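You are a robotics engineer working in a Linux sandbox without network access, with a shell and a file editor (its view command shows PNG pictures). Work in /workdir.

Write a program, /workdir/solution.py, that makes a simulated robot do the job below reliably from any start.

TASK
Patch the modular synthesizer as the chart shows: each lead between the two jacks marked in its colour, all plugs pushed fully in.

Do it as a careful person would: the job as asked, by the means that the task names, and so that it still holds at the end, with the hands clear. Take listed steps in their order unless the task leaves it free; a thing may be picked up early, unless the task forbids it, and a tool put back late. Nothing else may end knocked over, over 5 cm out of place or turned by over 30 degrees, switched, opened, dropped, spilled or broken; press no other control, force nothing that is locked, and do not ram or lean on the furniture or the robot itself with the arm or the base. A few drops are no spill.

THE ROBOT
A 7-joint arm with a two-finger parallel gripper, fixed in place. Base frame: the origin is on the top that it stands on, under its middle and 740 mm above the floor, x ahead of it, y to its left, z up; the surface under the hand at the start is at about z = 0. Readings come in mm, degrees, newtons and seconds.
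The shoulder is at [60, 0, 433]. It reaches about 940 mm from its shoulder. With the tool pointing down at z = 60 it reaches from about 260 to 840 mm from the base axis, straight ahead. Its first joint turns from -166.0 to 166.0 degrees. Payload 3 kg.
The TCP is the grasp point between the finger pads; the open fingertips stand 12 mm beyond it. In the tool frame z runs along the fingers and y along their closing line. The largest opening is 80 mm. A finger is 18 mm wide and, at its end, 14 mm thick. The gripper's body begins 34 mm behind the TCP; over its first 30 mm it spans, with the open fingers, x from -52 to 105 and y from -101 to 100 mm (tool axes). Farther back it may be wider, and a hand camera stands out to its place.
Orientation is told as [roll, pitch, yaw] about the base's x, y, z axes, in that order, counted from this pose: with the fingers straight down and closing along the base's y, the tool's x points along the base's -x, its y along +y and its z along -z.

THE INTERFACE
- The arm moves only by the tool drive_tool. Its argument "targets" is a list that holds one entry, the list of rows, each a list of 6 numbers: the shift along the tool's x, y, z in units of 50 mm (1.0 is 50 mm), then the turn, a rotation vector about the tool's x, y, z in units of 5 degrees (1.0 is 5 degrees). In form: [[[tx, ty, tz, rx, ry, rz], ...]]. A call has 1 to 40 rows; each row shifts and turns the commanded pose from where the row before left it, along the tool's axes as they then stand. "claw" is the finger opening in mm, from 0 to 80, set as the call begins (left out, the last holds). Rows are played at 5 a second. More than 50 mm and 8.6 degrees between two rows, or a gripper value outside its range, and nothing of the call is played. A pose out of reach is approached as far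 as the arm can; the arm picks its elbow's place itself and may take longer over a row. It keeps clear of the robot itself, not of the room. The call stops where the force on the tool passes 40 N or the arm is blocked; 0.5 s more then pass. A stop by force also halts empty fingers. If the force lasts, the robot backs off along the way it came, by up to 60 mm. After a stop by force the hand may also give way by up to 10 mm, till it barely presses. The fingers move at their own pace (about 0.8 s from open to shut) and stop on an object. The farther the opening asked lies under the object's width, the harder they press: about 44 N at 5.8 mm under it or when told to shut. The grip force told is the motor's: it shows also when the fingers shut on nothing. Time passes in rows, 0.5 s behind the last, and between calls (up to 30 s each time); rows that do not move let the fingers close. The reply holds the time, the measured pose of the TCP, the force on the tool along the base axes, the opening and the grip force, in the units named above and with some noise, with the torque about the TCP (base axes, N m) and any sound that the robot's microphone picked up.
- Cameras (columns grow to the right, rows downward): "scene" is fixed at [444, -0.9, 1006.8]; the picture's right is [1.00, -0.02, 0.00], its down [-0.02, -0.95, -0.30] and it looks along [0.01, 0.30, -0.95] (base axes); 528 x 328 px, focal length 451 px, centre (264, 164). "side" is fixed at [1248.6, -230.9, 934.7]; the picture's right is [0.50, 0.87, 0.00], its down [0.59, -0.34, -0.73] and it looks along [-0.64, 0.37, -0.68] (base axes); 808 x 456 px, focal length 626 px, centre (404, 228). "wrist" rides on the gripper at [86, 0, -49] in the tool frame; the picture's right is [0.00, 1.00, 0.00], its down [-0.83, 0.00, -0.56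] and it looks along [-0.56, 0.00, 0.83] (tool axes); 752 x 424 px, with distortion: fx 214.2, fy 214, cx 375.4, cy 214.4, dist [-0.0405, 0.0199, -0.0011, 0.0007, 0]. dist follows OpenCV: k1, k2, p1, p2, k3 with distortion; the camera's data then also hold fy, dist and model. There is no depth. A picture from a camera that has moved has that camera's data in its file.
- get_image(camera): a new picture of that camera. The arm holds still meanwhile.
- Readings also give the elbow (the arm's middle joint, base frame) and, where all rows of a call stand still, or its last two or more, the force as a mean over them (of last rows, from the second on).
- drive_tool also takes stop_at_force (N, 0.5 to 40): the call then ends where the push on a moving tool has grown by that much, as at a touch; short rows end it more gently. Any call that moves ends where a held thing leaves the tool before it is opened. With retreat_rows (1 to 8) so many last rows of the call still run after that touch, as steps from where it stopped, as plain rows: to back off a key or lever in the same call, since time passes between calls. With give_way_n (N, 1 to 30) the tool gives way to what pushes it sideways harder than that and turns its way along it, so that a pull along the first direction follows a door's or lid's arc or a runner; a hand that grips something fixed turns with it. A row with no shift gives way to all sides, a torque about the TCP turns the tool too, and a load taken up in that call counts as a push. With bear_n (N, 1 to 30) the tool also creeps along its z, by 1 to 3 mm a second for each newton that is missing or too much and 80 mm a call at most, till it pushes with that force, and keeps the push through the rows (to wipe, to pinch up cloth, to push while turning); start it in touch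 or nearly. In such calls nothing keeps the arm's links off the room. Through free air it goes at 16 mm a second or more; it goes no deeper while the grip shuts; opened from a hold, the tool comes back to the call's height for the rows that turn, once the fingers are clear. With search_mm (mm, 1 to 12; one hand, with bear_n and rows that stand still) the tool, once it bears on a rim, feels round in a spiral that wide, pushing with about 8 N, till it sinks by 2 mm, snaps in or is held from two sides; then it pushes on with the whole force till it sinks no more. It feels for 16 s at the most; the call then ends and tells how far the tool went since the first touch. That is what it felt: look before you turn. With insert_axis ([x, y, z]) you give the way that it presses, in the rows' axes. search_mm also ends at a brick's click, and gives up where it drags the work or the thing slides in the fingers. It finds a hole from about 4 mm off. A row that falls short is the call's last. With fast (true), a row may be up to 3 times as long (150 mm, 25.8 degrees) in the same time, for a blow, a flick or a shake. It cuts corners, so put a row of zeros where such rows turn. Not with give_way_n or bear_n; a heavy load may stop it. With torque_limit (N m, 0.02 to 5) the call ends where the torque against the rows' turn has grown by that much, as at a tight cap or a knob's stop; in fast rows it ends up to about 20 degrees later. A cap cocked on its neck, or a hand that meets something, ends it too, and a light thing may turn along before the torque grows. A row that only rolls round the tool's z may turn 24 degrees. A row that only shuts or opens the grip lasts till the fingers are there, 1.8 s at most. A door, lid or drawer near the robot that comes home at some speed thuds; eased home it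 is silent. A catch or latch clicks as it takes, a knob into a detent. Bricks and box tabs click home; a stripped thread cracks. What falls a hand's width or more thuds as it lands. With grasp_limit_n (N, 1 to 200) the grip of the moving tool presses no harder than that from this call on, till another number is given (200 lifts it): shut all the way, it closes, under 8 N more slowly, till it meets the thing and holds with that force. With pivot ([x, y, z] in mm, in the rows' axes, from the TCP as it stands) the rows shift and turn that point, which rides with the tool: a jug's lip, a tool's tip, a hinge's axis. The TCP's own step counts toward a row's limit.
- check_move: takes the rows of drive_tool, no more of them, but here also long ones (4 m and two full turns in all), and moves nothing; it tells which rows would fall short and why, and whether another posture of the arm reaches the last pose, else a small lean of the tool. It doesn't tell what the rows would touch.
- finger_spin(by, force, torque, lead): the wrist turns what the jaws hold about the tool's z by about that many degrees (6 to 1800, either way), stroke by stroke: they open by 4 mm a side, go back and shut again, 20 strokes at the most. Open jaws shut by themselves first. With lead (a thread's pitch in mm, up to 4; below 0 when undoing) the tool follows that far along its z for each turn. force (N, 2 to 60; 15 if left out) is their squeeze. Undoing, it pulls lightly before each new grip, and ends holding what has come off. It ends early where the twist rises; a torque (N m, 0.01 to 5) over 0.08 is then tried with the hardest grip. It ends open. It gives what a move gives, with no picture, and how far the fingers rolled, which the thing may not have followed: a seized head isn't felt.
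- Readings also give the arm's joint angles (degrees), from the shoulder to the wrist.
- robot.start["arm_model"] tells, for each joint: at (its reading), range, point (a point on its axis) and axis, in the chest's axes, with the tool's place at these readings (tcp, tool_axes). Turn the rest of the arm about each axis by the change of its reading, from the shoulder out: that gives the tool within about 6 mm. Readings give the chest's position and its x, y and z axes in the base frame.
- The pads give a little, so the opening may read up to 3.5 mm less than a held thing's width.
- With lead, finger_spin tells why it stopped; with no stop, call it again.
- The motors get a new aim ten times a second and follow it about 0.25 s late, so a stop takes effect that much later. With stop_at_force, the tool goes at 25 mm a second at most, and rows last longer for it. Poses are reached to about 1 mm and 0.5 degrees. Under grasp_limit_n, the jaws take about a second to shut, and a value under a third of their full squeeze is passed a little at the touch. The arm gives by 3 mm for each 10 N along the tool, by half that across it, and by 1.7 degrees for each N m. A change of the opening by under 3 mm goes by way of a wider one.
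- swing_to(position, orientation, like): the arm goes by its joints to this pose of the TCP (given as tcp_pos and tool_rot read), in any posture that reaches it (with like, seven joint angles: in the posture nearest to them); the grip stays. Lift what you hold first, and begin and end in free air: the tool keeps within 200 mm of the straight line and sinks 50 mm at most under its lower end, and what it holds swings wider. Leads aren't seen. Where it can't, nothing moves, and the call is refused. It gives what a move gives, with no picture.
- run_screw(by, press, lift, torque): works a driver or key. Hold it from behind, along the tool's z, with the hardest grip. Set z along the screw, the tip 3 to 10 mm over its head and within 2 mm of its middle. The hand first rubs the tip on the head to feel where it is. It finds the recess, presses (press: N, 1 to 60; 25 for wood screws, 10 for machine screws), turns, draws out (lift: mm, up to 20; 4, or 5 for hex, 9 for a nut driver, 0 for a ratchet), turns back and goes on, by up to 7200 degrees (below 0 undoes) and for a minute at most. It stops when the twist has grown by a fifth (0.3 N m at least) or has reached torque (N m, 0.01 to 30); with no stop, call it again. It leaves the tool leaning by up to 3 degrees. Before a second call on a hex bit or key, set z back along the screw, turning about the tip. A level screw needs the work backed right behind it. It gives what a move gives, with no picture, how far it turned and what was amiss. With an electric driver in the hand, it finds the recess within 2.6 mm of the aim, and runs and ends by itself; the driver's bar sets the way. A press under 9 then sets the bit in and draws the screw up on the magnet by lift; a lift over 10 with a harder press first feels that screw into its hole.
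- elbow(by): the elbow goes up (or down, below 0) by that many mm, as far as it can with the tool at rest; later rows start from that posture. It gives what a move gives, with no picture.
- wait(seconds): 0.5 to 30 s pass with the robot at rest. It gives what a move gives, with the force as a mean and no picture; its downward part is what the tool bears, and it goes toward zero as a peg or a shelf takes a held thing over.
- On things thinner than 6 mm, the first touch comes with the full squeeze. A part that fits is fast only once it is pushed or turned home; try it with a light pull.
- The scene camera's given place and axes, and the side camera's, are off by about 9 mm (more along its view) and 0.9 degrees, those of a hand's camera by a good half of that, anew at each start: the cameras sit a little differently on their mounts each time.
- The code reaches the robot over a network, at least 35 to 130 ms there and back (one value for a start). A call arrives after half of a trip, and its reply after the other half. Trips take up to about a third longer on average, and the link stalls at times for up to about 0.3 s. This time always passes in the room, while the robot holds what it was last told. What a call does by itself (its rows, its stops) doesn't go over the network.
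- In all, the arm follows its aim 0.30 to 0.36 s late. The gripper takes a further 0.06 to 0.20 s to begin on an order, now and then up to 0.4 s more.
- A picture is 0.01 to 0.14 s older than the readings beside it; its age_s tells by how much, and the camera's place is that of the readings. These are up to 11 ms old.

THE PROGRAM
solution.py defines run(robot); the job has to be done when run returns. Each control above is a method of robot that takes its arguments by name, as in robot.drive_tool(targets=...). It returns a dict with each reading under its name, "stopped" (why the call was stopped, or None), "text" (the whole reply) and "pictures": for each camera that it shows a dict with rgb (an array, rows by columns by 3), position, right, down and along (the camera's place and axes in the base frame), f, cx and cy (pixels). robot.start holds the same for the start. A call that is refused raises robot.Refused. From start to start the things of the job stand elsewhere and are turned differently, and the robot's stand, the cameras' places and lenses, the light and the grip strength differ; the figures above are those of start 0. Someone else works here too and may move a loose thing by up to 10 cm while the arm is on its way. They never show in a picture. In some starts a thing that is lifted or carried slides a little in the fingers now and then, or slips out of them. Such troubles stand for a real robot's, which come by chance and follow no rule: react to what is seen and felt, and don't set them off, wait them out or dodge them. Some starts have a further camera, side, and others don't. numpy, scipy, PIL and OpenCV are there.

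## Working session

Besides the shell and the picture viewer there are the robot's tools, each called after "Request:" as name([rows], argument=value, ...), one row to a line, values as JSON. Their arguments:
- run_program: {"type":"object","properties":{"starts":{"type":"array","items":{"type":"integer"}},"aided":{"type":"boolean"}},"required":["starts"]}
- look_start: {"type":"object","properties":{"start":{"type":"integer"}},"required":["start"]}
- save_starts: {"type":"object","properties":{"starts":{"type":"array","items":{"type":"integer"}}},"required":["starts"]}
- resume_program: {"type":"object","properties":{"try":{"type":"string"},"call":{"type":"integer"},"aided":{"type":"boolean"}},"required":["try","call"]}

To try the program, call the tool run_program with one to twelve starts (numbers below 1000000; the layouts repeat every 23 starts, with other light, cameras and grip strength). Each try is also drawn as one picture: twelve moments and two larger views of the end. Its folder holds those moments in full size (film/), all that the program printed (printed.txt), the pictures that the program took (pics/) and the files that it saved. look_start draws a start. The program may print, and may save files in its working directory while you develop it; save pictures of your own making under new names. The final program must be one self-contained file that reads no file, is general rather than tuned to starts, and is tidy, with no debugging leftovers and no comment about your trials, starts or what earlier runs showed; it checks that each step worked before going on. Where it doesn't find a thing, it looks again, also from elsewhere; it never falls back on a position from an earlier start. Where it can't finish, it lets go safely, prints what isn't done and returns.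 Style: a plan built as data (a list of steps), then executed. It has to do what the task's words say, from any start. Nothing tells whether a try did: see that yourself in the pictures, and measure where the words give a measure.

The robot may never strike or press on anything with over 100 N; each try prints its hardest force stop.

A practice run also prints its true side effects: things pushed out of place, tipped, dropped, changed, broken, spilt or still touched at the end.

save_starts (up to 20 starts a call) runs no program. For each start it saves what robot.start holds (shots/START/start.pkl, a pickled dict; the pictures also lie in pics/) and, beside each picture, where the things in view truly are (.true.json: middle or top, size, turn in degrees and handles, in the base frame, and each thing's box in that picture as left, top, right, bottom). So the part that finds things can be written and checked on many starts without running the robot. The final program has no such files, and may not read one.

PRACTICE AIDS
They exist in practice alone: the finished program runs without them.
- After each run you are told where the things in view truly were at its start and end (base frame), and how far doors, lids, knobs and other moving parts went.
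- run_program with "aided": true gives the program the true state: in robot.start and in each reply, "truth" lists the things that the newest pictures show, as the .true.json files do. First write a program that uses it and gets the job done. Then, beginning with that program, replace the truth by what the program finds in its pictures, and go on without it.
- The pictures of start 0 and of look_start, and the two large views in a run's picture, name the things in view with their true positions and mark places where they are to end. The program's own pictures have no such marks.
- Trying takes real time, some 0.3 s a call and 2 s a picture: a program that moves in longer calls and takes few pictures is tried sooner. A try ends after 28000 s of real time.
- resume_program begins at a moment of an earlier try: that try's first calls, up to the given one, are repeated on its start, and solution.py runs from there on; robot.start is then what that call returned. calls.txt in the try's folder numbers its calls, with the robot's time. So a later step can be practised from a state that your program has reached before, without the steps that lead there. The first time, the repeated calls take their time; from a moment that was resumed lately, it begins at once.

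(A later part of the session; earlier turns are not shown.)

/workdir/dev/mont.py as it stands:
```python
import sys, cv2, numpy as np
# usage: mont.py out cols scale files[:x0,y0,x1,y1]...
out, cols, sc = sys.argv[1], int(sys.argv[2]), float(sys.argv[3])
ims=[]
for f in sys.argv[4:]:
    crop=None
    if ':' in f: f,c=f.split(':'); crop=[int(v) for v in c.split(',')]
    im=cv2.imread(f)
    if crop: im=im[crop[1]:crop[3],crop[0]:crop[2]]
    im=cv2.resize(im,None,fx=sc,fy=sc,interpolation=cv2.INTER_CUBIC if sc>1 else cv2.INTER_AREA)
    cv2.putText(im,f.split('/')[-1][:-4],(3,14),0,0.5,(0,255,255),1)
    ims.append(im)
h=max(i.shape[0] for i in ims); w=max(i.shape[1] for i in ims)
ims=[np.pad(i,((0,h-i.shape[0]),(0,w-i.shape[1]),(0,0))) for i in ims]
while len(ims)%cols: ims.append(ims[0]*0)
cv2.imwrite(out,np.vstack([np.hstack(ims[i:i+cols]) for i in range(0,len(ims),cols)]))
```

```bash
cd /workdir; cat runs/013_start18/log.txt runs/013_start5/log.txt | cut -c1-900
```

```text
go [ 215.1 -333.3  400. ] 180 0 err [-0.2 -1.   0.5] q [-64.0, -30.0, -1.1, 153.1, -0.7, 56.9, -64.6] 
go [ 366.4 -257.1  400. ] 140 20 err [-0.6  2.3  0.3] q [-60.9, -12.4, 20.2, 133.7, 3.7, 78.0, -3.4] 
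go [422.5 169.  400. ] 205 20 err [-0.2 -0.7 -1. ] q [-29.5, -18.7, 51.5, 133.4, 12.1, 79.0, -11.5] 
elbow [-20.5, -15.6, 43.3, 133.4, 8.9, 78.4, -8.4]
go [ 181.7 -196.7  229.2] 122 25 err [ 0.6  0.3 -1.5] q [-61.3, -15.6, 3.7, 169.2, 1.3, 51.5, -1.0] 
go [ 329.9 -115.5  279.2] 157 25 err [-0.4 -1.1  1.4] q [-43.6, -15.1, 20.9, 156.6, 5.4, 63.0, -4.8] 
go [ 307.6 -565.3  279.2] 114 25 err [-0.5  0.7  1.2] q [-66.1, 36.4, -0.3, 85.6, 0.2, 82.9, -0.1] 
go [  65.9 -614.   229.2] 91 25 err [ 1.6 -1.8 -0.6] q [-82.7, 40.9, -8.5, 86.5, 5.6, 78.2, -3.3] 
go [  13.8 -364.3  229.2] 83 25 err [-1.8  0.4 -0.1] q [-80.5, 4.5, -16.7, 144.9, 1.0, 55.4, -1.3] 
go [ 178.9 -351.7  144.6] 111 30 err [ 2.5 -0.7 -0.3] q [-69.5, 21.0, -1.2, 138.6, -0.3, 50.7, -1.2] 
go [ 177.  -312.4  186.7] 181 -10 err [-1.2 -0.  -0.1] q [-78.1, 0.0, 13.3, 166.4, 45.0, 12.9, -109.8] 
go [ 209.  -320.5  134.6] 261 30 err [-0.7  0.9  0.3] q [-61.0, 14.8, -4.4, 154.1, -132.6, 20.6, -14.6] 
go [   1.  -307.8  150. ] 181 30 err [ 0.8 -0.3 -0.1] q [-72.2, 9.1, -22.5, 161.5, -76.6, 27.4, -21.4] 
elbow [-72.2, 9.1, -22.5, 161.5, -76.6, 27.4, -21.4]
jack 0 [(0, 6, "row 4, 5, 6 (row 4: the arm would meet the robot's body; short by 14.0 mm and 6.0 degrees; no clear posture reaches the last pose from here; it does with the tool turned by [7.0, 11.0, 8.0] degrees about the base axes)"), (20, 6, "row 3, 4, 5, 6 (row 3: the arm would meet the robot's body; short by 48.0 mm and 19.0 degrees; another posture of the arm reaches the last pose)"), (40, 7, None)]
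jack 1 [(0, 6, "row 4, 5, 6 (row 4: the arm would meet the robot's body; short by 28.0 mm and 12.0 degrees; another posture of the arm reaches the last pose)"), (20, 6, None)]
jack 2 [(0, 6, "row 4, 6 (row 4: the arm would meet the robot's body; short by 23.0 mm and 11.0 degrees; another posture of the arm reaches the last pose)"), (20, 6, None)]
jack 3 [(0, 6, None)]
jack 4 [(0, 6, None)]
jack 5 [(0, 6, None)]
jack 6 [(0, 6, None)]
{'stopped': None, 'text': 'every row is in reach', 'every row is in reach': '', 'pictures': {}}
jack 7 [(0, 6, None)]
go [363.8 381.  400. ] 180 0 err [ 0.7 -1.  -0.2] q [50.2, -8.2, 1.0, 132.9, 0.2, 55.3, 51.2] 
go [422.5 169.  400. ] 205 20 err [-1.7  3.4  1.4] q [39.6, -11.7, -13.7, 133.3, -1.9, 78.1, 2.4] 
go [ 366.4 -257.1  400. ] 140 20 err [-1.8 -2.7 -0.4] q [8.7, -16.8, -46.5, 133.4, -10.3, 78.5, 9.4] 
elbow [-6.3, -13.6, -32.5, 133.5, -6.2, 77.9, 5.5]
go [280.6 210.7 229.2] 224 25 err [ 0.8 -0.6 -1.5] q [34.3, -3.5, 9.4, 155.7, 0.6, 53.4, -0.7] 
go [251.5 393.3 279.2] 244 25 err [-1.3 -0.4  2.4] q [44.2, 8.3, 20.2, 130.0, -2.7, 67.2, 2.5] 
go [608.7 400.1 279.2] 216 25 err [-0.4  0.7 -1.3] q [32.2, 51.7, 6.9, 59.8, -4.7, 93.7, 1.9] 
go [708.8 210.  229.2] 198 25 err [ 1.2 -0.1  1.6] q [17.0, 55.8, 1.5, 59.0, -1.0, 90.2, 0.5] 
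go [537.  143.1 229.2] 197 25 err [-0.8 -0.5  1.5] q [15.4, 21.8, 1.4, 118.0, -1.0, 65.2, 0.7] 
go [498.3 289.8 144.6] 211 30 err [2.3 1.3 0.7] q [25.8, 38.9, 7.8, 105.0, -3.8, 66.6, 5.0] 
go [452.9 277.1 186.7] 281 -10 err [-1.6  0.  -1.4] q [-3.1, 19.2, 34.2, 143.7, -4.0, 16.9, -68.2] 
go [403.6 273.  134.6] 361 30 err [ 0.1  0.1 -1.2] q [32.3, 21.9, 4.0, 141.9, -116.6, 20.0, -31.2] 
go [486. 107. 150.] 281 30 err [ 0.6 -0.5  0.9] q [21.0, 20.5, -0.8, 139.6, -52.5, 38.1, -33.4] 
elbow [21.0, 20.5, -0.8, 139.6, -52.5, 38.1, -33.4]
jack 0 [(0, 6, None)]
jack 1 [(0, 6, None)]
jack 2 [(0, 6, None)]
jack 3 [(0, 6, None)]
jack 4 [(0, 6, None)]
jack 5 [(0, 6, None)]
jack 6 [(0, 6, None)]
{'stopped': None, 'text': 'every row is in reach', 'every row is in reach': '', 'pictures': {}}
jack 7 [(0, 6, None)]
```

Request:
run_program(starts=[0,1,2,3,4,6,7,8,9,10,11], aided=true)

```text
start 0: the program ran to its end; ended at 31 s after 30 calls; force stops 0; side effects: none; picture: runs/014_start0/film.png
truly, at the start (base frame, mm): yellow patch lead middle [326.0, 193.0, 2.0]; yellow plug middle [298.0, 80.0, 5.0], turned 176.0 degrees; yellow plug middle [338.0, 77.0, 5.0], turned 176.0 degrees; blue patch lead middle [770.0, 220.0, 2.0]; blue plug middle [723.0, 112.0, 5.0], turned 167.0 degrees; blue plug middle [762.0, 103.0, 5.0], turned 167.0 degrees; red patch lead middle [149.0, 405.0, 2.0]; red plug middle [99.0, 298.0, 5.0], turned 165.0 degrees; red plug middle [138.0, 288.0, 5.0], turned 165.0 degrees; green patch lead middle [595.0, 198.0, 2.0]; green plug middle [580.0, 82.0, 5.0], turned -178.0 degrees; green plug middle [620.0, 83.0, 5.0], turned -178.0 degrees
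truly, at the end (base frame, mm): yellow patch lead middle [326.0, 193.0, 2.0]; yellow plug middle [298.0, 80.0, 5.0], turned 176.0 degrees; yellow plug middle [338.0, 77.0, 5.0], turned 176.0 degrees; blue patch lead middle [770.0, 220.0, 2.0]; blue plug middle [723.0, 112.0, 5.0], turned 167.0 degrees; blue plug middle [762.0, 103.0, 5.0], turned 167.0 degrees; red patch lead middle [149.0, 405.0, 2.0]; red plug middle [99.0, 298.0, 5.0], turned 165.0 degrees; red plug middle [138.0, 288.0, 5.0], turned 165.0 degrees; green patch lead middle [595.0, 198.0, 2.0]; green plug middle [580.0, 82.0, 5.0], turned -178.0 degrees; green plug middle [620.0, 83.0, 5.0], turned -178.0 degrees; modular synthesizer middle [441.0, 351.0, 34.0], turned -2.0 degrees

start 1: the program ran to its end; ended at 36 s after 31 calls; force stops 0; side effects: none; picture: runs/014_start1/film.png
truly, at the start (base frame, mm): yellow patch lead middle [108.0, 390.0, 4.0]; yellow plug middle [102.0, 273.0, 5.0], turned -175.0 degrees; yellow plug middle [141.0, 279.0, 5.0], turned -170.0 degrees; blue patch lead middle [706.0, 272.0, 2.0]; blue plug middle [665.0, 163.0, 5.0], turned 169.0 degrees; blue plug middle [704.0, 155.0, 5.0], turned 169.0 degrees; red patch lead middle [65.0, 394.0, 2.0]; red plug middle [-1.0, 310.0, 5.0], turned 160.0 degrees; red plug middle [17.0, 278.0, 5.0], turned 151.0 degrees; green patch lead middle [442.0, 226.0, 2.0]; green plug middle [431.0, 109.0, 5.0], turned -176.0 degrees; green plug middle [471.0, 112.0, 5.0], turned -176.0 degrees; modular synthesizer middle [360.0, 302.0, 34.0], turned 6.0 degrees
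truly, at the end (base frame, mm): yellow patch lead middle [108.0, 390.0, 4.0]; yellow plug middle [102.0, 273.0, 5.0], turned -175.0 degrees; yellow plug middle [141.0, 279.0, 5.0], turned -170.0 degrees; blue patch lead middle [706.0, 272.0, 2.0]; blue plug middle [665.0, 163.0, 5.0], turned 169.0 degrees; blue plug middle [704.0, 155.0, 5.0], turned 169.0 degrees; red patch lead middle [65.0, 394.0, 2.0]; red plug middle [-1.0, 310.0, 5.0], turned 160.0 degrees; red plug middle [17.0, 278.0, 5.0], turned 151.0 degrees; green patch lead middle [442.0, 226.0, 2.0]; green plug middle [431.0, 109.0, 5.0], turned -176.0 degrees; green plug middle [471.0, 112.0, 5.0], turned -176.0 degrees; modular synthesizer middle [360.0, 302.0, 34.0], turned 6.0 degrees

start 2: the program ran to its end; ended at 36 s after 32 calls; force stops 0; side effects: none; picture: runs/014_start2/film.png
truly, at the start (base frame, mm): yellow patch lead middle [370.0, 196.0, 2.0]; yellow plug middle [299.0, 103.0, 5.0], turned 152.0 degrees; yellow plug middle [334.0, 84.0, 5.0], turned 152.0 degrees; blue patch lead middle [699.0, 260.0, 4.0]; blue plug middle [732.0, 147.0, 5.0], turned -152.0 degrees; blue plug middle [769.0, 166.0, 5.0], turned -155.0 degrees; red patch lead middle [114.0, 393.0, 2.0]; red plug middle [73.0, 283.0, 5.0], turned 169.0 degrees; red plug middle [113.0, 276.0, 5.0], turned 169.0 degrees; green patch lead middle [701.0, 234.0, 4.0]; green plug middle [620.0, 145.0, 5.0], turned 142.0 degrees; green plug middle [661.0, 126.0, 5.0], turned 147.0 degrees; modular synthesizer middle [450.0, 282.0, 34.0], turned -6.0 degrees
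truly, at the end (base frame, mm): yellow patch lead middle [370.0, 196.0, 2.0]; yellow plug middle [299.0, 103.0, 5.0], turned 152.0 degrees; yellow plug middle [334.0, 84.0, 5.0], turned 152.0 degrees; blue patch lead middle [699.0, 260.0, 4.0]; blue plug middle [732.0, 147.0, 5.0], turned -152.0 degrees; blue plug middle [769.0, 166.0, 5.0], turned -155.0 degrees; red patch lead middle [114.0, 393.0, 2.0]; red plug middle [73.0, 283.0, 5.0], turned 169.0 degrees; red plug middle [113.0, 276.0, 5.0], turned 169.0 degrees; green patch lead middle [701.0, 234.0, 4.0]; green plug middle [620.0, 145.0, 5.0], turned 142.0 degrees; green plug middle [661.0, 126.0, 5.0], turned 147.0 degrees; modular synthesizer middle [450.0, 282.0, 34.0], turned -6.0 degrees

start 3: the program ran to its end; ended at 38 s after 35 calls; force stops 0; side effects: none; picture: runs/014_start3/film.png
truly, at the start (base frame, mm): yellow patch lead middle [287.0, -68.0, 2.0]; yellow plug middle [172.0, -46.0, 5.0], turned 89.0 degrees; yellow plug middle [171.0, -86.0, 5.0], turned 89.0 degrees; blue patch lead middle [161.0, -527.0, 2.0]; blue plug middle [53.0, -571.0, 5.0], turned 121.0 degrees; blue plug middle [74.0, -605.0, 5.0], turned 122.0 degrees; red patch lead middle [307.0, 36.0, 2.0]; red plug middle [189.0, 33.0, 5.0], turned 102.0 degrees; red plug middle [197.0, -6.0, 5.0], turned 102.0 degrees; green patch lead middle [251.0, -456.0, 3.0]; green plug middle [139.0, -494.0, 5.0], turned 115.0 degrees; green plug middle [165.0, -535.0, 5.0], turned 124.0 degrees; patch chart middle [506.0, -235.0, 133.0], turned -96.0 degrees; modular synthesizer middle [267.0, -295.0, 34.0], turned -81.0 degrees
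truly, at the end (base frame, mm): yellow patch lead middle [287.0, -68.0, 2.0]; yellow plug middle [172.0, -46.0, 5.0], turned 89.0 degrees; yellow plug middle [171.0, -86.0, 5.0], turned 89.0 degrees; blue patch lead middle [161.0, -527.0, 2.0]; blue plug middle [53.0, -571.0, 5.0], turned 121.0 degrees; blue plug middle [74.0, -605.0, 5.0], turned 122.0 degrees; red patch lead middle [307.0, 36.0, 2.0]; red plug middle [197.0, -6.0, 5.0], turned 102.0 degrees; green patch lead middle [251.0, -456.0, 3.0]; green plug middle [139.0, -494.0, 5.0], turned 115.0 degrees; green plug middle [165.0, -535.0, 5.0], turned 124.0 degrees; modular synthesizer middle [267.0, -295.0, 34.0], turned -81.0 degrees

start 4: the program ran to its end; ended at 36 s after 31 calls; force stops 0; side effects: none; picture: runs/014_start4/film.png
truly, at the start (base frame, mm): yellow patch lead middle [263.0, 262.0, 2.0]; yellow plug middle [237.0, 153.0, 5.0], turned 164.0 degrees; yellow plug middle [276.0, 142.0, 5.0], turned 164.0 degrees; blue patch lead middle [697.0, 213.0, 4.0]; blue plug middle [748.0, 106.0, 5.0], turned -144.0 degrees; blue plug middle [780.0, 131.0, 5.0], turned -147.0 degrees; red patch lead middle [135.0, 387.0, 2.0]; red plug middle [146.0, 270.0, 5.0], turned -165.0 degrees; red plug middle [184.0, 280.0, 5.0], turned -165.0 degrees; green patch lead middle [717.0, 209.0, 5.0]; green plug middle [632.0, 134.0, 5.0], turned 149.0 degrees; green plug middle [658.0, 105.0, 5.0], turned 148.0 degrees; modular synthesizer middle [441.0, 275.0, 34.0], turned -1.0 degrees
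truly, at the end (base frame, mm): yellow patch lead middle [263.0, 262.0, 2.0]; yellow plug middle [237.0, 153.0, 5.0], turned 164.0 degrees; yellow plug middle [276.0, 142.0, 5.0], turned 164.0 degrees; blue patch lead middle [697.0, 213.0, 4.0]; blue plug middle [748.0, 106.0, 5.0], turned -144.0 degrees; blue plug middle [780.0, 131.0, 5.0], turned -147.0 degrees; red patch lead middle [135.0, 387.0, 2.0]; red plug middle [146.0, 270.0, 5.0], turned -165.0 degrees; red plug middle [184.0, 280.0, 5.0], turned -165.0 degrees; green patch lead middle [717.0, 209.0, 5.0]; green plug middle [632.0, 134.0, 5.0], turned 149.0 degrees; green plug middle [658.0, 105.0, 5.0], turned 148.0 degrees; modular synthesizer middle [441.0, 275.0, 34.0], turned -1.0 degrees

start 6: the program ran to its end; ended at 34 s after 31 calls; force stops 0; side effects: none; picture: runs/014_start6/film.png
truly, at the start (base frame, mm): yellow patch lead middle [196.0, 437.0, 2.0]; yellow plug middle [183.0, 321.0, 5.0], turned -177.0 degrees; yellow plug middle [223.0, 323.0, 5.0], turned -177.0 degrees; blue patch lead middle [600.0, 200.0, 2.0]; blue plug middle [617.0, 84.0, 5.0], turned -162.0 degrees; blue plug middle [655.0, 97.0, 5.0], turned -162.0 degrees; red patch lead middle [174.0, 201.0, 2.0]; red plug middle [208.0, 89.0, 5.0], turned -153.0 degrees; red plug middle [244.0, 107.0, 5.0], turned -153.0 degrees; green patch lead middle [656.0, 305.0, 2.0]; green plug middle [664.0, 188.0, 5.0], turned -167.0 degrees; green plug middle [703.0, 197.0, 5.0], turned -167.0 degrees; modular synthesizer middle [452.0, 290.0, 34.0], turned 1.0 degrees; patch chart middle [520.0, 530.0, 133.0], turned 3.0 degrees
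truly, at the end (base frame, mm): yellow patch lead middle [196.0, 437.0, 2.0]; yellow plug middle [183.0, 321.0, 5.0], turned -177.0 degrees; yellow plug middle [223.0, 323.0, 5.0], turned -177.0 degrees; blue patch lead middle [600.0, 200.0, 2.0]; blue plug middle [617.0, 84.0, 5.0], turned -162.0 degrees; blue plug middle [655.0, 97.0, 5.0], turned -162.0 degrees; red patch lead middle [174.0, 201.0, 2.0]; red plug middle [208.0, 89.0, 5.0], turned -153.0 degrees; red plug middle [244.0, 107.0, 5.0], turned -153.0 degrees; green patch lead middle [656.0, 305.0, 2.0]; green plug middle [664.0, 188.0, 5.0], turned -167.0 degrees; green plug middle [703.0, 197.0, 5.0], turned -167.0 degrees; modular synthesizer middle [452.0, 290.0, 34.0], turned 1.0 degrees

start 7: the program ran to its end; ended at 33 s after 31 calls; force stops 0; side effects: none; picture: runs/014_start7/film.png
truly, at the start (base frame, mm): yellow patch lead middle [266.0, 115.0, 2.0]; yellow plug middle [208.0, 13.0, 5.0], turned 160.0 degrees; yellow plug middle [246.0, 0.0, 5.0], turned 160.0 degrees; blue patch lead middle [515.0, -320.0, 2.0]; blue plug middle [398.0, -334.0, 5.0], turned 106.0 degrees; blue plug middle [409.0, -372.0, 5.0], turned 106.0 degrees; red patch lead middle [351.0, 214.0, 3.0]; red plug middle [236.0, 187.0, 5.0], turned 114.0 degrees; red plug middle [259.0, 139.0, 6.0], turned 118.0 degrees; green patch lead middle [479.0, -142.0, 2.0]; green plug middle [392.0, -221.0, 5.0], turned 142.0 degrees; green plug middle [424.0, -245.0, 5.0], turned 142.0 degrees; modular synthesizer middle [461.0, -47.0, 34.0], turned -46.0 degrees; patch chart middle [685.0, 29.0, 133.0], turned -51.0 degrees
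truly, at the end (base frame, mm): yellow patch lead middle [266.0, 115.0, 2.0]; yellow plug middle [208.0, 13.0, 5.0], turned 160.0 degrees; yellow plug middle [246.0, 0.0, 5.0], turned 160.0 degrees; blue patch lead middle [515.0, -320.0, 2.0]; blue plug middle [398.0, -334.0, 5.0], turned 106.0 degrees; blue plug middle [409.0, -372.0, 5.0], turned 106.0 degrees; red patch lead middle [351.0, 214.0, 3.0]; red plug middle [236.0, 187.0, 5.0], turned 114.0 degrees; red plug middle [259.0, 139.0, 6.0], turned 118.0 degrees; green patch lead middle [479.0, -142.0, 2.0]; green plug middle [392.0, -221.0, 5.0], turned 142.0 degrees; green plug middle [424.0, -245.0, 5.0], turned 142.0 degrees; modular synthesizer middle [461.0, -47.0, 34.0], turned -46.0 degrees; patch chart middle [685.0, 29.0, 133.0], turned -51.0 degrees

start 8: the program ran to its end; ended at 36 s after 32 calls; force stops 0; side effects: none; picture: runs/014_start8/film.png
truly, at the start (base frame, mm): yellow patch lead middle [319.0, 217.0, 2.0]; yellow plug middle [283.0, 105.0, 5.0], turned 172.0 degrees; yellow plug middle [323.0, 100.0, 5.0], turned 172.0 degrees; blue patch lead middle [650.0, 196.0, 2.0]; blue plug middle [694.0, 87.0, 5.0], turned -148.0 degrees; blue plug middle [728.0, 108.0, 5.0], turned -148.0 degrees; red patch lead middle [154.0, 377.0, 2.0]; red plug middle [154.0, 273.0, 5.0], turned -165.0 degrees; red plug middle [192.0, 283.0, 5.0], turned -165.0 degrees; green patch lead middle [630.0, 326.0, 3.0]; green plug middle [650.0, 209.0, 5.0], turned -163.0 degrees; green plug middle [694.0, 228.0, 5.0], turned -157.0 degrees; patch chart middle [319.0, 528.0, 133.0], turned 1.0 degrees; modular synthesizer middle [449.0, 259.0, 34.0], turned -9.0 degrees
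truly, at the end (base frame, mm): yellow patch lead middle [319.0, 217.0, 2.0]; yellow plug middle [283.0, 105.0, 5.0], turned 172.0 degrees; yellow plug middle [323.0, 100.0, 5.0], turned 172.0 degrees; blue patch lead middle [650.0, 196.0, 2.0]; blue plug middle [694.0, 87.0, 5.0], turned -148.0 degrees; blue plug middle [728.0, 108.0, 5.0], turned -148.0 degrees; red patch lead middle [154.0, 377.0, 2.0]; red plug middle [154.0, 273.0, 5.0], turned -165.0 degrees; red plug middle [192.0, 283.0, 5.0], turned -165.0 degrees; green patch lead middle [630.0, 326.0, 3.0]; green plug middle [650.0, 209.0, 5.0], turned -163.0 degrees; green plug middle [694.0, 228.0, 5.0], turned -157.0 degrees; modular synthesizer middle [449.0, 259.0, 34.0], turned -9.0 degrees

start 9: the program ran to its end; ended at 38 s after 31 calls; force stops 0; side effects: none; picture: runs/014_start9/film.png
truly, at the start (base frame, mm): yellow patch lead middle [216.0, 322.0, 2.0]; yellow plug middle [194.0, 207.0, 5.0], turned 179.0 degrees; yellow plug middle [234.0, 206.0, 5.0], turned 179.0 degrees; blue patch lead middle [624.0, 234.0, 2.0]; blue plug middle [652.0, 120.0, 5.0], turned -156.0 degrees; blue plug middle [689.0, 136.0, 5.0], turned -156.0 degrees; red patch lead middle [100.0, 381.0, 2.0]; red plug middle [108.0, 264.0, 5.0], turned -166.0 degrees; red plug middle [147.0, 273.0, 5.0], turned -166.0 degrees; green patch lead middle [618.0, 237.0, 5.0]; green plug middle [536.0, 150.0, 5.0], turned 165.0 degrees; green plug middle [575.0, 140.0, 5.0], turned 165.0 degrees; modular synthesizer middle [433.0, 293.0, 34.0], turned -1.0 degrees; patch chart middle [433.0, 569.0, 133.0], turned -4.0 degrees
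truly, at the end (base frame, mm): yellow patch lead middle [216.0, 322.0, 2.0]; yellow plug middle [194.0, 207.0, 5.0], turned 179.0 degrees; yellow plug middle [234.0, 206.0, 5.0], turned 179.0 degrees; blue patch lead middle [624.0, 234.0, 2.0]; blue plug middle [652.0, 120.0, 5.0], turned -156.0 degrees; blue plug middle [689.0, 136.0, 5.0], turned -156.0 degrees; red patch lead middle [100.0, 381.0, 2.0]; red plug middle [108.0, 264.0, 5.0], turned -166.0 degrees; red plug middle [147.0, 273.0, 5.0], turned -166.0 degrees; green patch lead middle [618.0, 237.0, 5.0]; green plug middle [536.0, 150.0, 5.0], turned 165.0 degrees; green plug middle [575.0, 140.0, 5.0], turned 165.0 degrees; modular synthesizer middle [433.0, 293.0, 34.0], turned -1.0 degrees

start 10: the program ran to its end; ended at 38 s after 31 calls; force stops 0; side effects: none; picture: runs/014_start10/film.png
truly, at the start (base frame, mm): yellow patch lead middle [170.0, 274.0, 2.0]; yellow plug middle [171.0, 157.0, 5.0], turned -170.0 degrees; yellow plug middle [210.0, 164.0, 5.0], turned -170.0 degrees; blue patch lead middle [644.0, 242.0, 4.0]; blue plug middle [670.0, 124.0, 5.0], turned -162.0 degrees; blue plug middle [701.0, 144.0, 5.0], turned -161.0 degrees; red patch lead middle [215.0, 189.0, 3.0]; red plug middle [193.0, 77.0, 5.0], turned 171.0 degrees; red plug middle [233.0, 71.0, 5.0], turned 171.0 degrees; green patch lead middle [593.0, 186.0, 2.0]; green plug middle [508.0, 106.0, 5.0], turned 143.0 degrees; green plug middle [540.0, 82.0, 5.0], turned 143.0 degrees; modular synthesizer middle [399.0, 306.0, 34.0], turned -6.0 degrees
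truly, at the end (base frame, mm): yellow patch lead middle [170.0, 274.0, 2.0]; yellow plug middle [171.0, 157.0, 5.0], turned -170.0 degrees; yellow plug middle [210.0, 164.0, 5.0], turned -170.0 degrees; blue patch lead middle [644.0, 242.0, 4.0]; blue plug middle [670.0, 124.0, 5.0], turned -162.0 degrees; blue plug middle [701.0, 144.0, 5.0], turned -161.0 degrees; red patch lead middle [215.0, 189.0, 3.0]; red plug middle [193.0, 77.0, 5.0], turned 171.0 degrees; red plug middle [233.0, 71.0, 5.0], turned 171.0 degrees; green patch lead middle [593.0, 186.0, 2.0]; green plug middle [508.0, 106.0, 5.0], turned 143.0 degrees; green plug middle [540.0, 82.0, 5.0], turned 143.0 degrees; modular synthesizer middle [399.0, 306.0, 34.0], turned -6.0 degrees

start 11: the program ran to its end; ended at 35 s after 31 calls; force stops 0; side effects: none; picture: runs/014_start11/film.png
truly, at the start (base frame, mm): yellow patch lead middle [168.0, 379.0, 2.0]; yellow plug middle [215.0, 272.0, 5.0], turned -147.0 degrees; yellow plug middle [249.0, 294.0, 5.0], turned -147.0 degrees; blue patch lead middle [712.0, 212.0, 2.0]; blue plug middle [677.0, 100.0, 5.0], turned 172.0 degrees; blue plug middle [716.0, 95.0, 5.0], turned 172.0 degrees; red patch lead middle [151.0, 208.0, 2.0]; red plug middle [175.0, 93.0, 5.0], turned -158.0 degrees; red plug middle [212.0, 108.0, 5.0], turned -158.0 degrees; green patch lead middle [563.0, 196.0, 2.0]; green plug middle [556.0, 79.0, 5.0], turned -174.0 degrees; green plug middle [596.0, 83.0, 5.0], turned -174.0 degrees; modular synthesizer middle [456.0, 258.0, 34.0], turned -11.0 degrees
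truly, at the end (base frame, mm): yellow patch lead middle [168.0, 379.0, 2.0]; yellow plug middle [215.0, 272.0, 5.0], turned -147.0 degrees; yellow plug middle [249.0, 294.0, 5.0], turned -147.0 degrees; blue patch lead middle [712.0, 212.0, 2.0]; blue plug middle [677.0, 100.0, 5.0], turned 172.0 degrees; blue plug middle [716.0, 95.0, 5.0], turned 172.0 degrees; red patch lead middle [151.0, 208.0, 2.0]; red plug middle [175.0, 93.0, 5.0], turned -158.0 degrees; red plug middle [212.0, 108.0, 5.0], turned -158.0 degrees; green patch lead middle [563.0, 196.0, 2.0]; green plug middle [556.0, 79.0, 5.0], turned -174.0 degrees; green plug middle [596.0, 83.0, 5.0], turned -174.0 degrees; modular synthesizer middle [456.0, 258.0, 34.0], turned -11.0 degrees
```

Request:
run_program(starts=[12,13,14,15,16,17,19,20,21,22], aided=true)

```text
start 12: the program ran to its end; ended at 36 s after 32 calls; force stops 0; side effects: none; picture: runs/015_start12/film.png
truly, at the start (base frame, mm): yellow patch lead middle [306.0, 242.0, 2.0]; yellow plug middle [293.0, 152.0, 5.0], turned 146.0 degrees; yellow plug middle [326.0, 130.0, 5.0], turned 146.0 degrees; blue patch lead middle [724.0, 359.0, 2.0]; blue plug middle [760.0, 247.0, 5.0], turned -153.0 degrees; blue plug middle [796.0, 266.0, 5.0], turned -153.0 degrees; red patch lead middle [138.0, 207.0, 2.0]; red plug middle [168.0, 93.0, 5.0], turned -155.0 degrees; red plug middle [204.0, 110.0, 5.0], turned -155.0 degrees; green patch lead middle [634.0, 255.0, 3.0]; green plug middle [607.0, 140.0, 5.0], turned 177.0 degrees; green plug middle [647.0, 138.0, 5.0], turned 177.0 degrees
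truly, at the end (base frame, mm): yellow patch lead middle [306.0, 242.0, 2.0]; yellow plug middle [293.0, 152.0, 5.0], turned 146.0 degrees; yellow plug middle [326.0, 130.0, 5.0], turned 146.0 degrees; blue patch lead middle [724.0, 359.0, 2.0]; blue plug middle [760.0, 247.0, 5.0], turned -153.0 degrees; blue plug middle [796.0, 266.0, 5.0], turned -153.0 degrees; red patch lead middle [138.0, 207.0, 2.0]; red plug middle [168.0, 93.0, 5.0], turned -155.0 degrees; red plug middle [204.0, 110.0, 5.0], turned -155.0 degrees; green patch lead middle [634.0, 255.0, 3.0]; green plug middle [607.0, 140.0, 5.0], turned 177.0 degrees; green plug middle [647.0, 138.0, 5.0], turned 177.0 degrees; modular synthesizer middle [452.0, 344.0, 34.0], turned 19.0 degrees; orange block middle [910.0, 212.0, 30.0], turned 5.0 degrees; teal block middle [910.0, 302.0, 45.0], turned -1.0 degrees

start 13: the program ran to its end; ended at 36 s after 32 calls; force stops 0; side effects: none; picture: runs/015_start13/film.png
truly, at the start (base frame, mm): yellow patch lead middle [376.0, -51.0, 2.0]; yellow plug middle [264.0, -84.0, 5.0], turned 116.0 degrees; yellow plug middle [281.0, -120.0, 5.0], turned 116.0 degrees; blue patch lead middle [672.0, -330.0, 2.0]; blue plug middle [567.0, -384.0, 5.0], turned 153.0 degrees; blue plug middle [603.0, -402.0, 5.0], turned 153.0 degrees; red patch lead middle [338.0, 37.0, 2.0]; red plug middle [221.0, 30.0, 5.0], turned 103.0 degrees; red plug middle [230.0, -9.0, 5.0], turned 103.0 degrees; green patch lead middle [760.0, -189.0, 2.0]; green plug middle [669.0, -263.0, 5.0], turned 139.0 degrees; green plug middle [699.0, -289.0, 5.0], turned 139.0 degrees; patch chart middle [676.0, 110.0, 133.0], turned -43.0 degrees; modular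 synthesizer middle [535.0, -106.0, 34.0], turned -64.0 degrees
truly, at the end (base frame, mm): yellow patch lead middle [376.0, -51.0, 2.0]; yellow plug middle [264.0, -84.0, 5.0], turned 116.0 degrees; yellow plug middle [281.0, -120.0, 5.0], turned 116.0 degrees; blue patch lead middle [672.0, -330.0, 2.0]; blue plug middle [567.0, -384.0, 5.0], turned 153.0 degrees; blue plug middle [603.0, -402.0, 5.0], turned 153.0 degrees; red patch lead middle [338.0, 37.0, 2.0]; red plug middle [221.0, 30.0, 5.0], turned 103.0 degrees; red plug middle [230.0, -9.0, 5.0], turned 103.0 degrees; green patch lead middle [760.0, -189.0, 2.0]; green plug middle [669.0, -263.0, 5.0], turned 139.0 degrees; green plug middle [699.0, -289.0, 5.0], turned 139.0 degrees; modular synthesizer middle [535.0, -106.0, 34.0], turned -64.0 degrees

start 14: the program ran to its end; ended at 34 s after 31 calls; force stops 0; side effects: none; picture: runs/015_start14/film.png
truly, at the start (base frame, mm): yellow patch lead middle [186.0, 184.0, 2.0]; yellow plug middle [220.0, 72.0, 5.0], turned -153.0 degrees; yellow plug middle [256.0, 90.0, 5.0], turned -153.0 degrees; blue patch lead middle [699.0, 432.0, 2.0]; blue plug middle [668.0, 319.0, 5.0], turned 174.0 degrees; blue plug middle [707.0, 315.0, 5.0], turned 174.0 degrees; red patch lead middle [121.0, 439.0, 2.0]; red plug middle [38.0, 356.0, 5.0], turned 145.0 degrees; red plug middle [71.0, 333.0, 5.0], turned 145.0 degrees; green patch lead middle [615.0, 272.0, 2.0]; green plug middle [547.0, 181.0, 5.0], turned 146.0 degrees; green plug middle [580.0, 158.0, 5.0], turned 146.0 degrees; modular synthesizer middle [390.0, 312.0, 34.0], turned -6.0 degrees
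truly, at the end (base frame, mm): yellow patch lead middle [186.0, 184.0, 2.0]; yellow plug middle [220.0, 72.0, 5.0], turned -153.0 degrees; yellow plug middle [256.0, 90.0, 5.0], turned -153.0 degrees; blue patch lead middle [699.0, 432.0, 2.0]; blue plug middle [668.0, 319.0, 5.0], turned 174.0 degrees; blue plug middle [707.0, 315.0, 5.0], turned 174.0 degrees; red patch lead middle [121.0, 439.0, 2.0]; red plug middle [38.0, 356.0, 5.0], turned 145.0 degrees; red plug middle [71.0, 333.0, 5.0], turned 145.0 degrees; green patch lead middle [615.0, 272.0, 2.0]; green plug middle [547.0, 181.0, 5.0], turned 146.0 degrees; green plug middle [580.0, 158.0, 5.0], turned 146.0 degrees; modular synthesizer middle [390.0, 312.0, 34.0], turned -6.0 degrees

start 15: the program ran to its end; ended at 31 s after 30 calls; force stops 0; side effects: none; picture: runs/015_start15/film.png
truly, at the start (base frame, mm): yellow patch lead middle [288.0, 220.0, 2.0]; yellow plug middle [317.0, 107.0, 5.0], turned -156.0 degrees; yellow plug middle [353.0, 123.0, 5.0], turned -156.0 degrees; blue patch lead middle [737.0, 265.0, 2.0]; blue plug middle [743.0, 146.0, 5.0], turned -156.0 degrees; blue plug middle [779.0, 162.0, 5.0], turned -156.0 degrees; red patch lead middle [204.0, 274.0, 2.0]; red plug middle [185.0, 158.0, 5.0], turned -179.0 degrees; red plug middle [225.0, 159.0, 5.0], turned -180.0 degrees; green patch lead middle [668.0, 438.0, 2.0]; green plug middle [660.0, 320.0, 5.0], turned -173.0 degrees; green plug middle [700.0, 326.0, 5.0], turned -173.0 degrees
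truly, at the end (base frame, mm): yellow patch lead middle [288.0, 220.0, 2.0]; yellow plug middle [317.0, 107.0, 5.0], turned -156.0 degrees; yellow plug middle [353.0, 123.0, 5.0], turned -156.0 degrees; blue patch lead middle [737.0, 265.0, 2.0]; blue plug middle [743.0, 146.0, 5.0], turned -156.0 degrees; blue plug middle [779.0, 162.0, 5.0], turned -156.0 degrees; red patch lead middle [204.0, 274.0, 2.0]; red plug middle [185.0, 158.0, 5.0], turned -179.0 degrees; red plug middle [225.0, 159.0, 5.0], turned -180.0 degrees; green patch lead middle [668.0, 438.0, 2.0]; green plug middle [660.0, 320.0, 5.0], turned -173.0 degrees; green plug middle [700.0, 326.0, 5.0], turned -173.0 degrees; modular synthesizer middle [441.0, 310.0, 34.0], turned -2.0 degrees

start 16: the program ran to its end; ended at 38 s after 35 calls; force stops 0; side effects: none; picture: runs/015_start16/film.png
truly, at the start (base frame, mm): yellow patch lead middle [206.0, -120.0, 2.0]; yellow plug middle [100.0, -170.0, 5.0], turned 125.0 degrees; yellow plug middle [123.0, -203.0, 5.0], turned 125.0 degrees; blue patch lead middle [270.0, -550.0, 2.0]; blue plug middle [155.0, -575.0, 5.0], turned 112.0 degrees; blue plug middle [170.0, -612.0, 5.0], turned 112.0 degrees; red patch lead middle [342.0, 89.0, 2.0]; red plug middle [225.0, 77.0, 5.0], turned 106.0 degrees; red plug middle [236.0, 38.0, 5.0], turned 106.0 degrees; green patch lead middle [170.0, -488.0, 2.0]; green plug middle [68.0, -430.0, 5.0], turned 70.0 degrees; green plug middle [55.0, -468.0, 5.0], turned 70.0 degrees; patch chart middle [531.0, -222.0, 133.0], turned -86.0 degrees; modular synthesizer middle [274.0, -302.0, 34.0], turned -92.0 degrees
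truly, at the end (base frame, mm): yellow patch lead middle [206.0, -120.0, 2.0]; yellow plug middle [100.0, -170.0, 5.0], turned 125.0 degrees; yellow plug middle [123.0, -203.0, 5.0], turned 125.0 degrees; blue patch lead middle [270.0, -550.0, 2.0]; blue plug middle [155.0, -575.0, 5.0], turned 112.0 degrees; blue plug middle [170.0, -612.0, 5.0], turned 112.0 degrees; red patch lead middle [342.0, 89.0, 2.0]; red plug middle [225.0, 77.0, 5.0], turned 106.0 degrees; red plug middle [236.0, 38.0, 5.0], turned 106.0 degrees; green patch lead middle [170.0, -488.0, 2.0]; green plug middle [68.0, -430.0, 5.0], turned 70.0 degrees; green plug middle [55.0, -468.0, 5.0], turned 70.0 degrees; modular synthesizer middle [274.0, -302.0, 34.0], turned -92.0 degrees

start 17: the program ran to its end; ended at 39 s after 34 calls; force stops 0; side effects: none; picture: runs/015_start17/film.png
truly, at the start (base frame, mm): yellow patch lead middle [249.0, 179.0, 12.0]; yellow plug middle [154.0, 112.0, 5.0], turned 156.0 degrees; yellow plug middle [189.0, 95.0, 5.0], turned 156.0 degrees; blue patch lead middle [545.0, 223.0, 2.0]; blue plug middle [507.0, 112.0, 5.0], turned 171.0 degrees; blue plug middle [546.0, 106.0, 5.0], turned 171.0 degrees; red patch lead middle [72.0, 393.0, 2.0]; red plug middle [-14.0, 314.0, 5.0], turned 143.0 degrees; red plug middle [17.0, 289.0, 5.0], turned 143.0 degrees; green patch lead middle [407.0, 233.0, 2.0]; green plug middle [381.0, 119.0, 5.0], turned 178.0 degrees; green plug middle [422.0, 117.0, 5.0], turned 177.0 degrees; modular synthesizer middle [297.0, 299.0, 34.0], turned 15.0 degrees; patch chart middle [411.0, 550.0, 133.0], turned 8.0 degrees
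truly, at the end (base frame, mm): yellow patch lead middle [249.0, 179.0, 12.0]; yellow plug middle [154.0, 112.0, 5.0], turned 156.0 degrees; yellow plug middle [189.0, 95.0, 5.0], turned 156.0 degrees; blue patch lead middle [545.0, 223.0, 2.0]; blue plug middle [507.0, 112.0, 5.0], turned 171.0 degrees; blue plug middle [546.0, 106.0, 5.0], turned 171.0 degrees; red patch lead middle [72.0, 393.0, 2.0]; red plug middle [-14.0, 314.0, 5.0], turned 143.0 degrees; red plug middle [17.0, 289.0, 5.0], turned 143.0 degrees; green patch lead middle [407.0, 233.0, 2.0]; green plug middle [381.0, 119.0, 5.0], turned 178.0 degrees; green plug middle [422.0, 117.0, 5.0], turned 177.0 degrees; modular synthesizer middle [297.0, 299.0, 34.0], turned 15.0 degrees; orange block middle [760.0, 212.0, 30.0], turned 5.0 degrees

start 19: the program ran to its end; ended at 35 s after 31 calls; force stops 0; side effects: none; picture: runs/015_start19/film.png
truly, at the start (base frame, mm): yellow patch lead middle [312.0, 225.0, 2.0]; yellow plug middle [254.0, 123.0, 5.0], turned 160.0 degrees; yellow plug middle [291.0, 110.0, 5.0], turned 160.0 degrees; blue patch lead middle [656.0, 227.0, 2.0]; blue plug middle [684.0, 113.0, 5.0], turned -156.0 degrees; blue plug middle [721.0, 129.0, 5.0], turned -156.0 degrees; red patch lead middle [222.0, 199.0, 2.0]; red plug middle [156.0, 102.0, 5.0], turned 155.0 degrees; red plug middle [192.0, 85.0, 5.0], turned 155.0 degrees; green patch lead middle [602.0, 190.0, 4.0]; green plug middle [593.0, 73.0, 5.0], turned -144.0 degrees; green plug middle [626.0, 97.0, 5.0], turned -144.0 degrees; modular synthesizer middle [436.0, 260.0, 34.0], turned -3.0 degrees
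truly, at the end (base frame, mm): yellow patch lead middle [312.0, 225.0, 2.0]; yellow plug middle [254.0, 123.0, 5.0], turned 160.0 degrees; yellow plug middle [291.0, 110.0, 5.0], turned 160.0 degrees; blue patch lead middle [656.0, 227.0, 2.0]; blue plug middle [684.0, 113.0, 5.0], turned -156.0 degrees; blue plug middle [721.0, 129.0, 5.0], turned -156.0 degrees; red patch lead middle [222.0, 199.0, 2.0]; red plug middle [156.0, 102.0, 5.0], turned 155.0 degrees; red plug middle [192.0, 85.0, 5.0], turned 155.0 degrees; green patch lead middle [602.0, 190.0, 4.0]; green plug middle [593.0, 73.0, 5.0], turned -144.0 degrees; green plug middle [626.0, 97.0, 5.0], turned -144.0 degrees; modular synthesizer middle [436.0, 260.0, 34.0], turned -3.0 degrees

start 20: the program ran to its end; ended at 36 s after 35 calls; force stops 0; side effects: none; picture: runs/015_start20/film.png
truly, at the start (base frame, mm): yellow patch lead middle [250.0, 167.0, 2.0]; yellow plug middle [180.0, 83.0, 5.0], turned 134.0 degrees; yellow plug middle [208.0, 55.0, 5.0], turned 134.0 degrees; blue patch lead middle [753.0, -124.0, 2.0]; blue plug middle [638.0, -148.0, 5.0], turned 111.0 degrees; blue plug middle [652.0, -185.0, 5.0], turned 111.0 degrees; red patch lead middle [211.0, 352.0, 2.0]; red plug middle [156.0, 248.0, 5.0], turned 162.0 degrees; red plug middle [193.0, 236.0, 5.0], turned 162.0 degrees; green patch lead middle [495.0, -102.0, 2.0]; green plug middle [380.0, -123.0, 5.0], turned 111.0 degrees; green plug middle [394.0, -161.0, 5.0], turned 111.0 degrees; patch chart middle [552.0, 290.0, 133.0], turned -44.0 degrees; modular synthesizer middle [410.0, 64.0, 34.0], turned -58.0 degrees
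truly, at the end (base frame, mm): yellow patch lead middle [250.0, 167.0, 2.0]; yellow plug middle [180.0, 83.0, 5.0], turned 134.0 degrees; yellow plug middle [208.0, 55.0, 5.0], turned 134.0 degrees; blue patch lead middle [753.0, -124.0, 2.0]; blue plug middle [638.0, -148.0, 5.0], turned 111.0 degrees; blue plug middle [652.0, -185.0, 5.0], turned 111.0 degrees; red patch lead middle [211.0, 352.0, 2.0]; red plug middle [156.0, 248.0, 5.0], turned 162.0 degrees; red plug middle [193.0, 236.0, 5.0], turned 162.0 degrees; green patch lead middle [495.0, -102.0, 2.0]; green plug middle [380.0, -123.0, 5.0], turned 111.0 degrees; green plug middle [394.0, -161.0, 5.0], turned 111.0 degrees; modular synthesizer middle [410.0, 64.0, 34.0], turned -58.0 degrees; patch chart middle [552.0, 290.0, 133.0], turned -44.0 degrees

start 21: the program ran to its end; ended at 33 s after 31 calls; force stops 0; side effects: none; picture: runs/015_start21/film.png
truly, at the start (base frame, mm): yellow patch lead middle [379.0, 258.0, 2.0]; yellow plug middle [316.0, 160.0, 5.0], turned 157.0 degrees; yellow plug middle [353.0, 144.0, 5.0], turned 157.0 degrees; blue patch lead middle [726.0, 247.0, 2.0]; blue plug middle [678.0, 138.0, 5.0], turned 176.0 degrees; blue plug middle [718.0, 135.0, 5.0], turned 176.0 degrees; red patch lead middle [79.0, 392.0, 2.0]; red plug middle [135.0, 289.0, 5.0], turned -142.0 degrees; red plug middle [167.0, 314.0, 5.0], turned -142.0 degrees; green patch lead middle [631.0, 352.0, 2.0]; green plug middle [654.0, 237.0, 5.0], turned -159.0 degrees; green plug middle [691.0, 251.0, 5.0], turned -159.0 degrees; modular synthesizer middle [445.0, 280.0, 34.0], turned 0.0 degrees; patch chart middle [419.0, 579.0, 133.0], turned -3.0 degrees
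truly, at the end (base frame, mm): yellow patch lead middle [379.0, 258.0, 2.0]; yellow plug middle [316.0, 160.0, 5.0], turned 157.0 degrees; yellow plug middle [353.0, 144.0, 5.0], turned 157.0 degrees; blue patch lead middle [726.0, 247.0, 2.0]; blue plug middle [678.0, 138.0, 5.0], turned 176.0 degrees; blue plug middle [718.0, 135.0, 5.0], turned 176.0 degrees; red patch lead middle [79.0, 392.0, 2.0]; red plug middle [135.0, 289.0, 5.0], turned -142.0 degrees; red plug middle [167.0, 314.0, 5.0], turned -142.0 degrees; green patch lead middle [631.0, 352.0, 2.0]; green plug middle [654.0, 237.0, 5.0], turned -159.0 degrees; green plug middle [691.0, 251.0, 5.0], turned -159.0 degrees; modular synthesizer middle [445.0, 280.0, 34.0], turned 0.0 degrees

start 22: the program ran to its end; ended at 34 s after 31 calls; force stops 0; side effects: none; picture: runs/015_start22/film.png
truly, at the start (base frame, mm): yellow patch lead middle [285.0, -36.0, 2.0]; yellow plug middle [253.0, -141.0, 5.0], turned 158.0 degrees; yellow plug middle [290.0, -156.0, 5.0], turned 158.0 degrees; blue patch lead middle [769.0, -196.0, 3.0]; blue plug middle [674.0, -265.0, 5.0], turned 135.0 degrees; blue plug middle [703.0, -293.0, 5.0], turned 132.0 degrees; red patch lead middle [303.0, 232.0, 2.0]; red plug middle [237.0, 135.0, 5.0], turned 155.0 degrees; red plug middle [273.0, 119.0, 5.0], turned 155.0 degrees; green patch lead middle [696.0, -240.0, 2.0]; green plug middle [590.0, -289.0, 5.0], turned 126.0 degrees; green plug middle [612.0, -323.0, 5.0], turned 125.0 degrees; modular synthesizer middle [464.0, -94.0, 34.0], turned -49.0 degrees
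truly, at the end (base frame, mm): yellow patch lead middle [285.0, -36.0, 2.0]; yellow plug middle [253.0, -141.0, 5.0], turned 158.0 degrees; yellow plug middle [290.0, -156.0, 5.0], turned 158.0 degrees; blue patch lead middle [769.0, -196.0, 3.0]; blue plug middle [674.0, -265.0, 5.0], turned 135.0 degrees; blue plug middle [703.0, -293.0, 5.0], turned 132.0 degrees; red patch lead middle [303.0, 232.0, 2.0]; red plug middle [237.0, 135.0, 5.0], turned 155.0 degrees; red plug middle [273.0, 119.0, 5.0], turned 155.0 degrees; green patch lead middle [696.0, -240.0, 2.0]; green plug middle [590.0, -289.0, 5.0], turned 126.0 degrees; green plug middle [612.0, -323.0, 5.0], turned 125.0 degrees; modular synthesizer middle [464.0, -94.0, 34.0], turned -49.0 degrees
```

```bash
cd /workdir; mkdir -p data; for s in $(seq 0 22); do d=$(ls -d runs/01[345]_start$s); cp $d/log.pkl data/$s.pkl; echo $s $(grep -c SHORT $d/log.txt) $(grep '^jack' $d/log.txt | sed -E 's/.*\((-?[0-9]+), [0-9]+, None\)\]/\1/' | cut -c1-10); done; python3 dev/mont.py v/a.png 3 0.8 $(ls runs/014_start9/pics/*wrist.png | tail -n +2)
```

```text
0 0 0 0 0 0 0 0 0 0
1 0 0 0 0 0 0 0 0 0
2 0 0 0 0 0 0 0 0 0
3 0 40 20 0 0 0 0 0 0
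4 0 0 0 0 0 0 0 0 0
5 0 0 0 0 0 0 0 0 0
6 0 0 0 0 0 0 0 0 0
7 0 0 0 0 0 0 0 0 0
8 0 0 0 0 0 0 0 0 0
9 0 0 0 0 0 0 0 0 0
10 0 0 0 0 0 0 0 0 0
11 0 0 0 0 0 0 0 0 0
12 0 0 0 0 0 0 0 0 0
13 0 0 0 0 0 0 0 0 0
14 0 0 0 0 0 0 0 0 0
15 0 0 0 0 0 0 0 0 0
16 0 60 0 0 0 0 0 0 0
17 0 40 20 0 0 0 0 0 0
18 0 40 20 20 0 0 0 0 0
19 0 0 0 0 0 0 0 0 0
20 0 40 20 20 0 0 0 0 0
21 0 0 0 0 0 0 0 0 0
22 0 0 0 0 0 0 0 0 0
```

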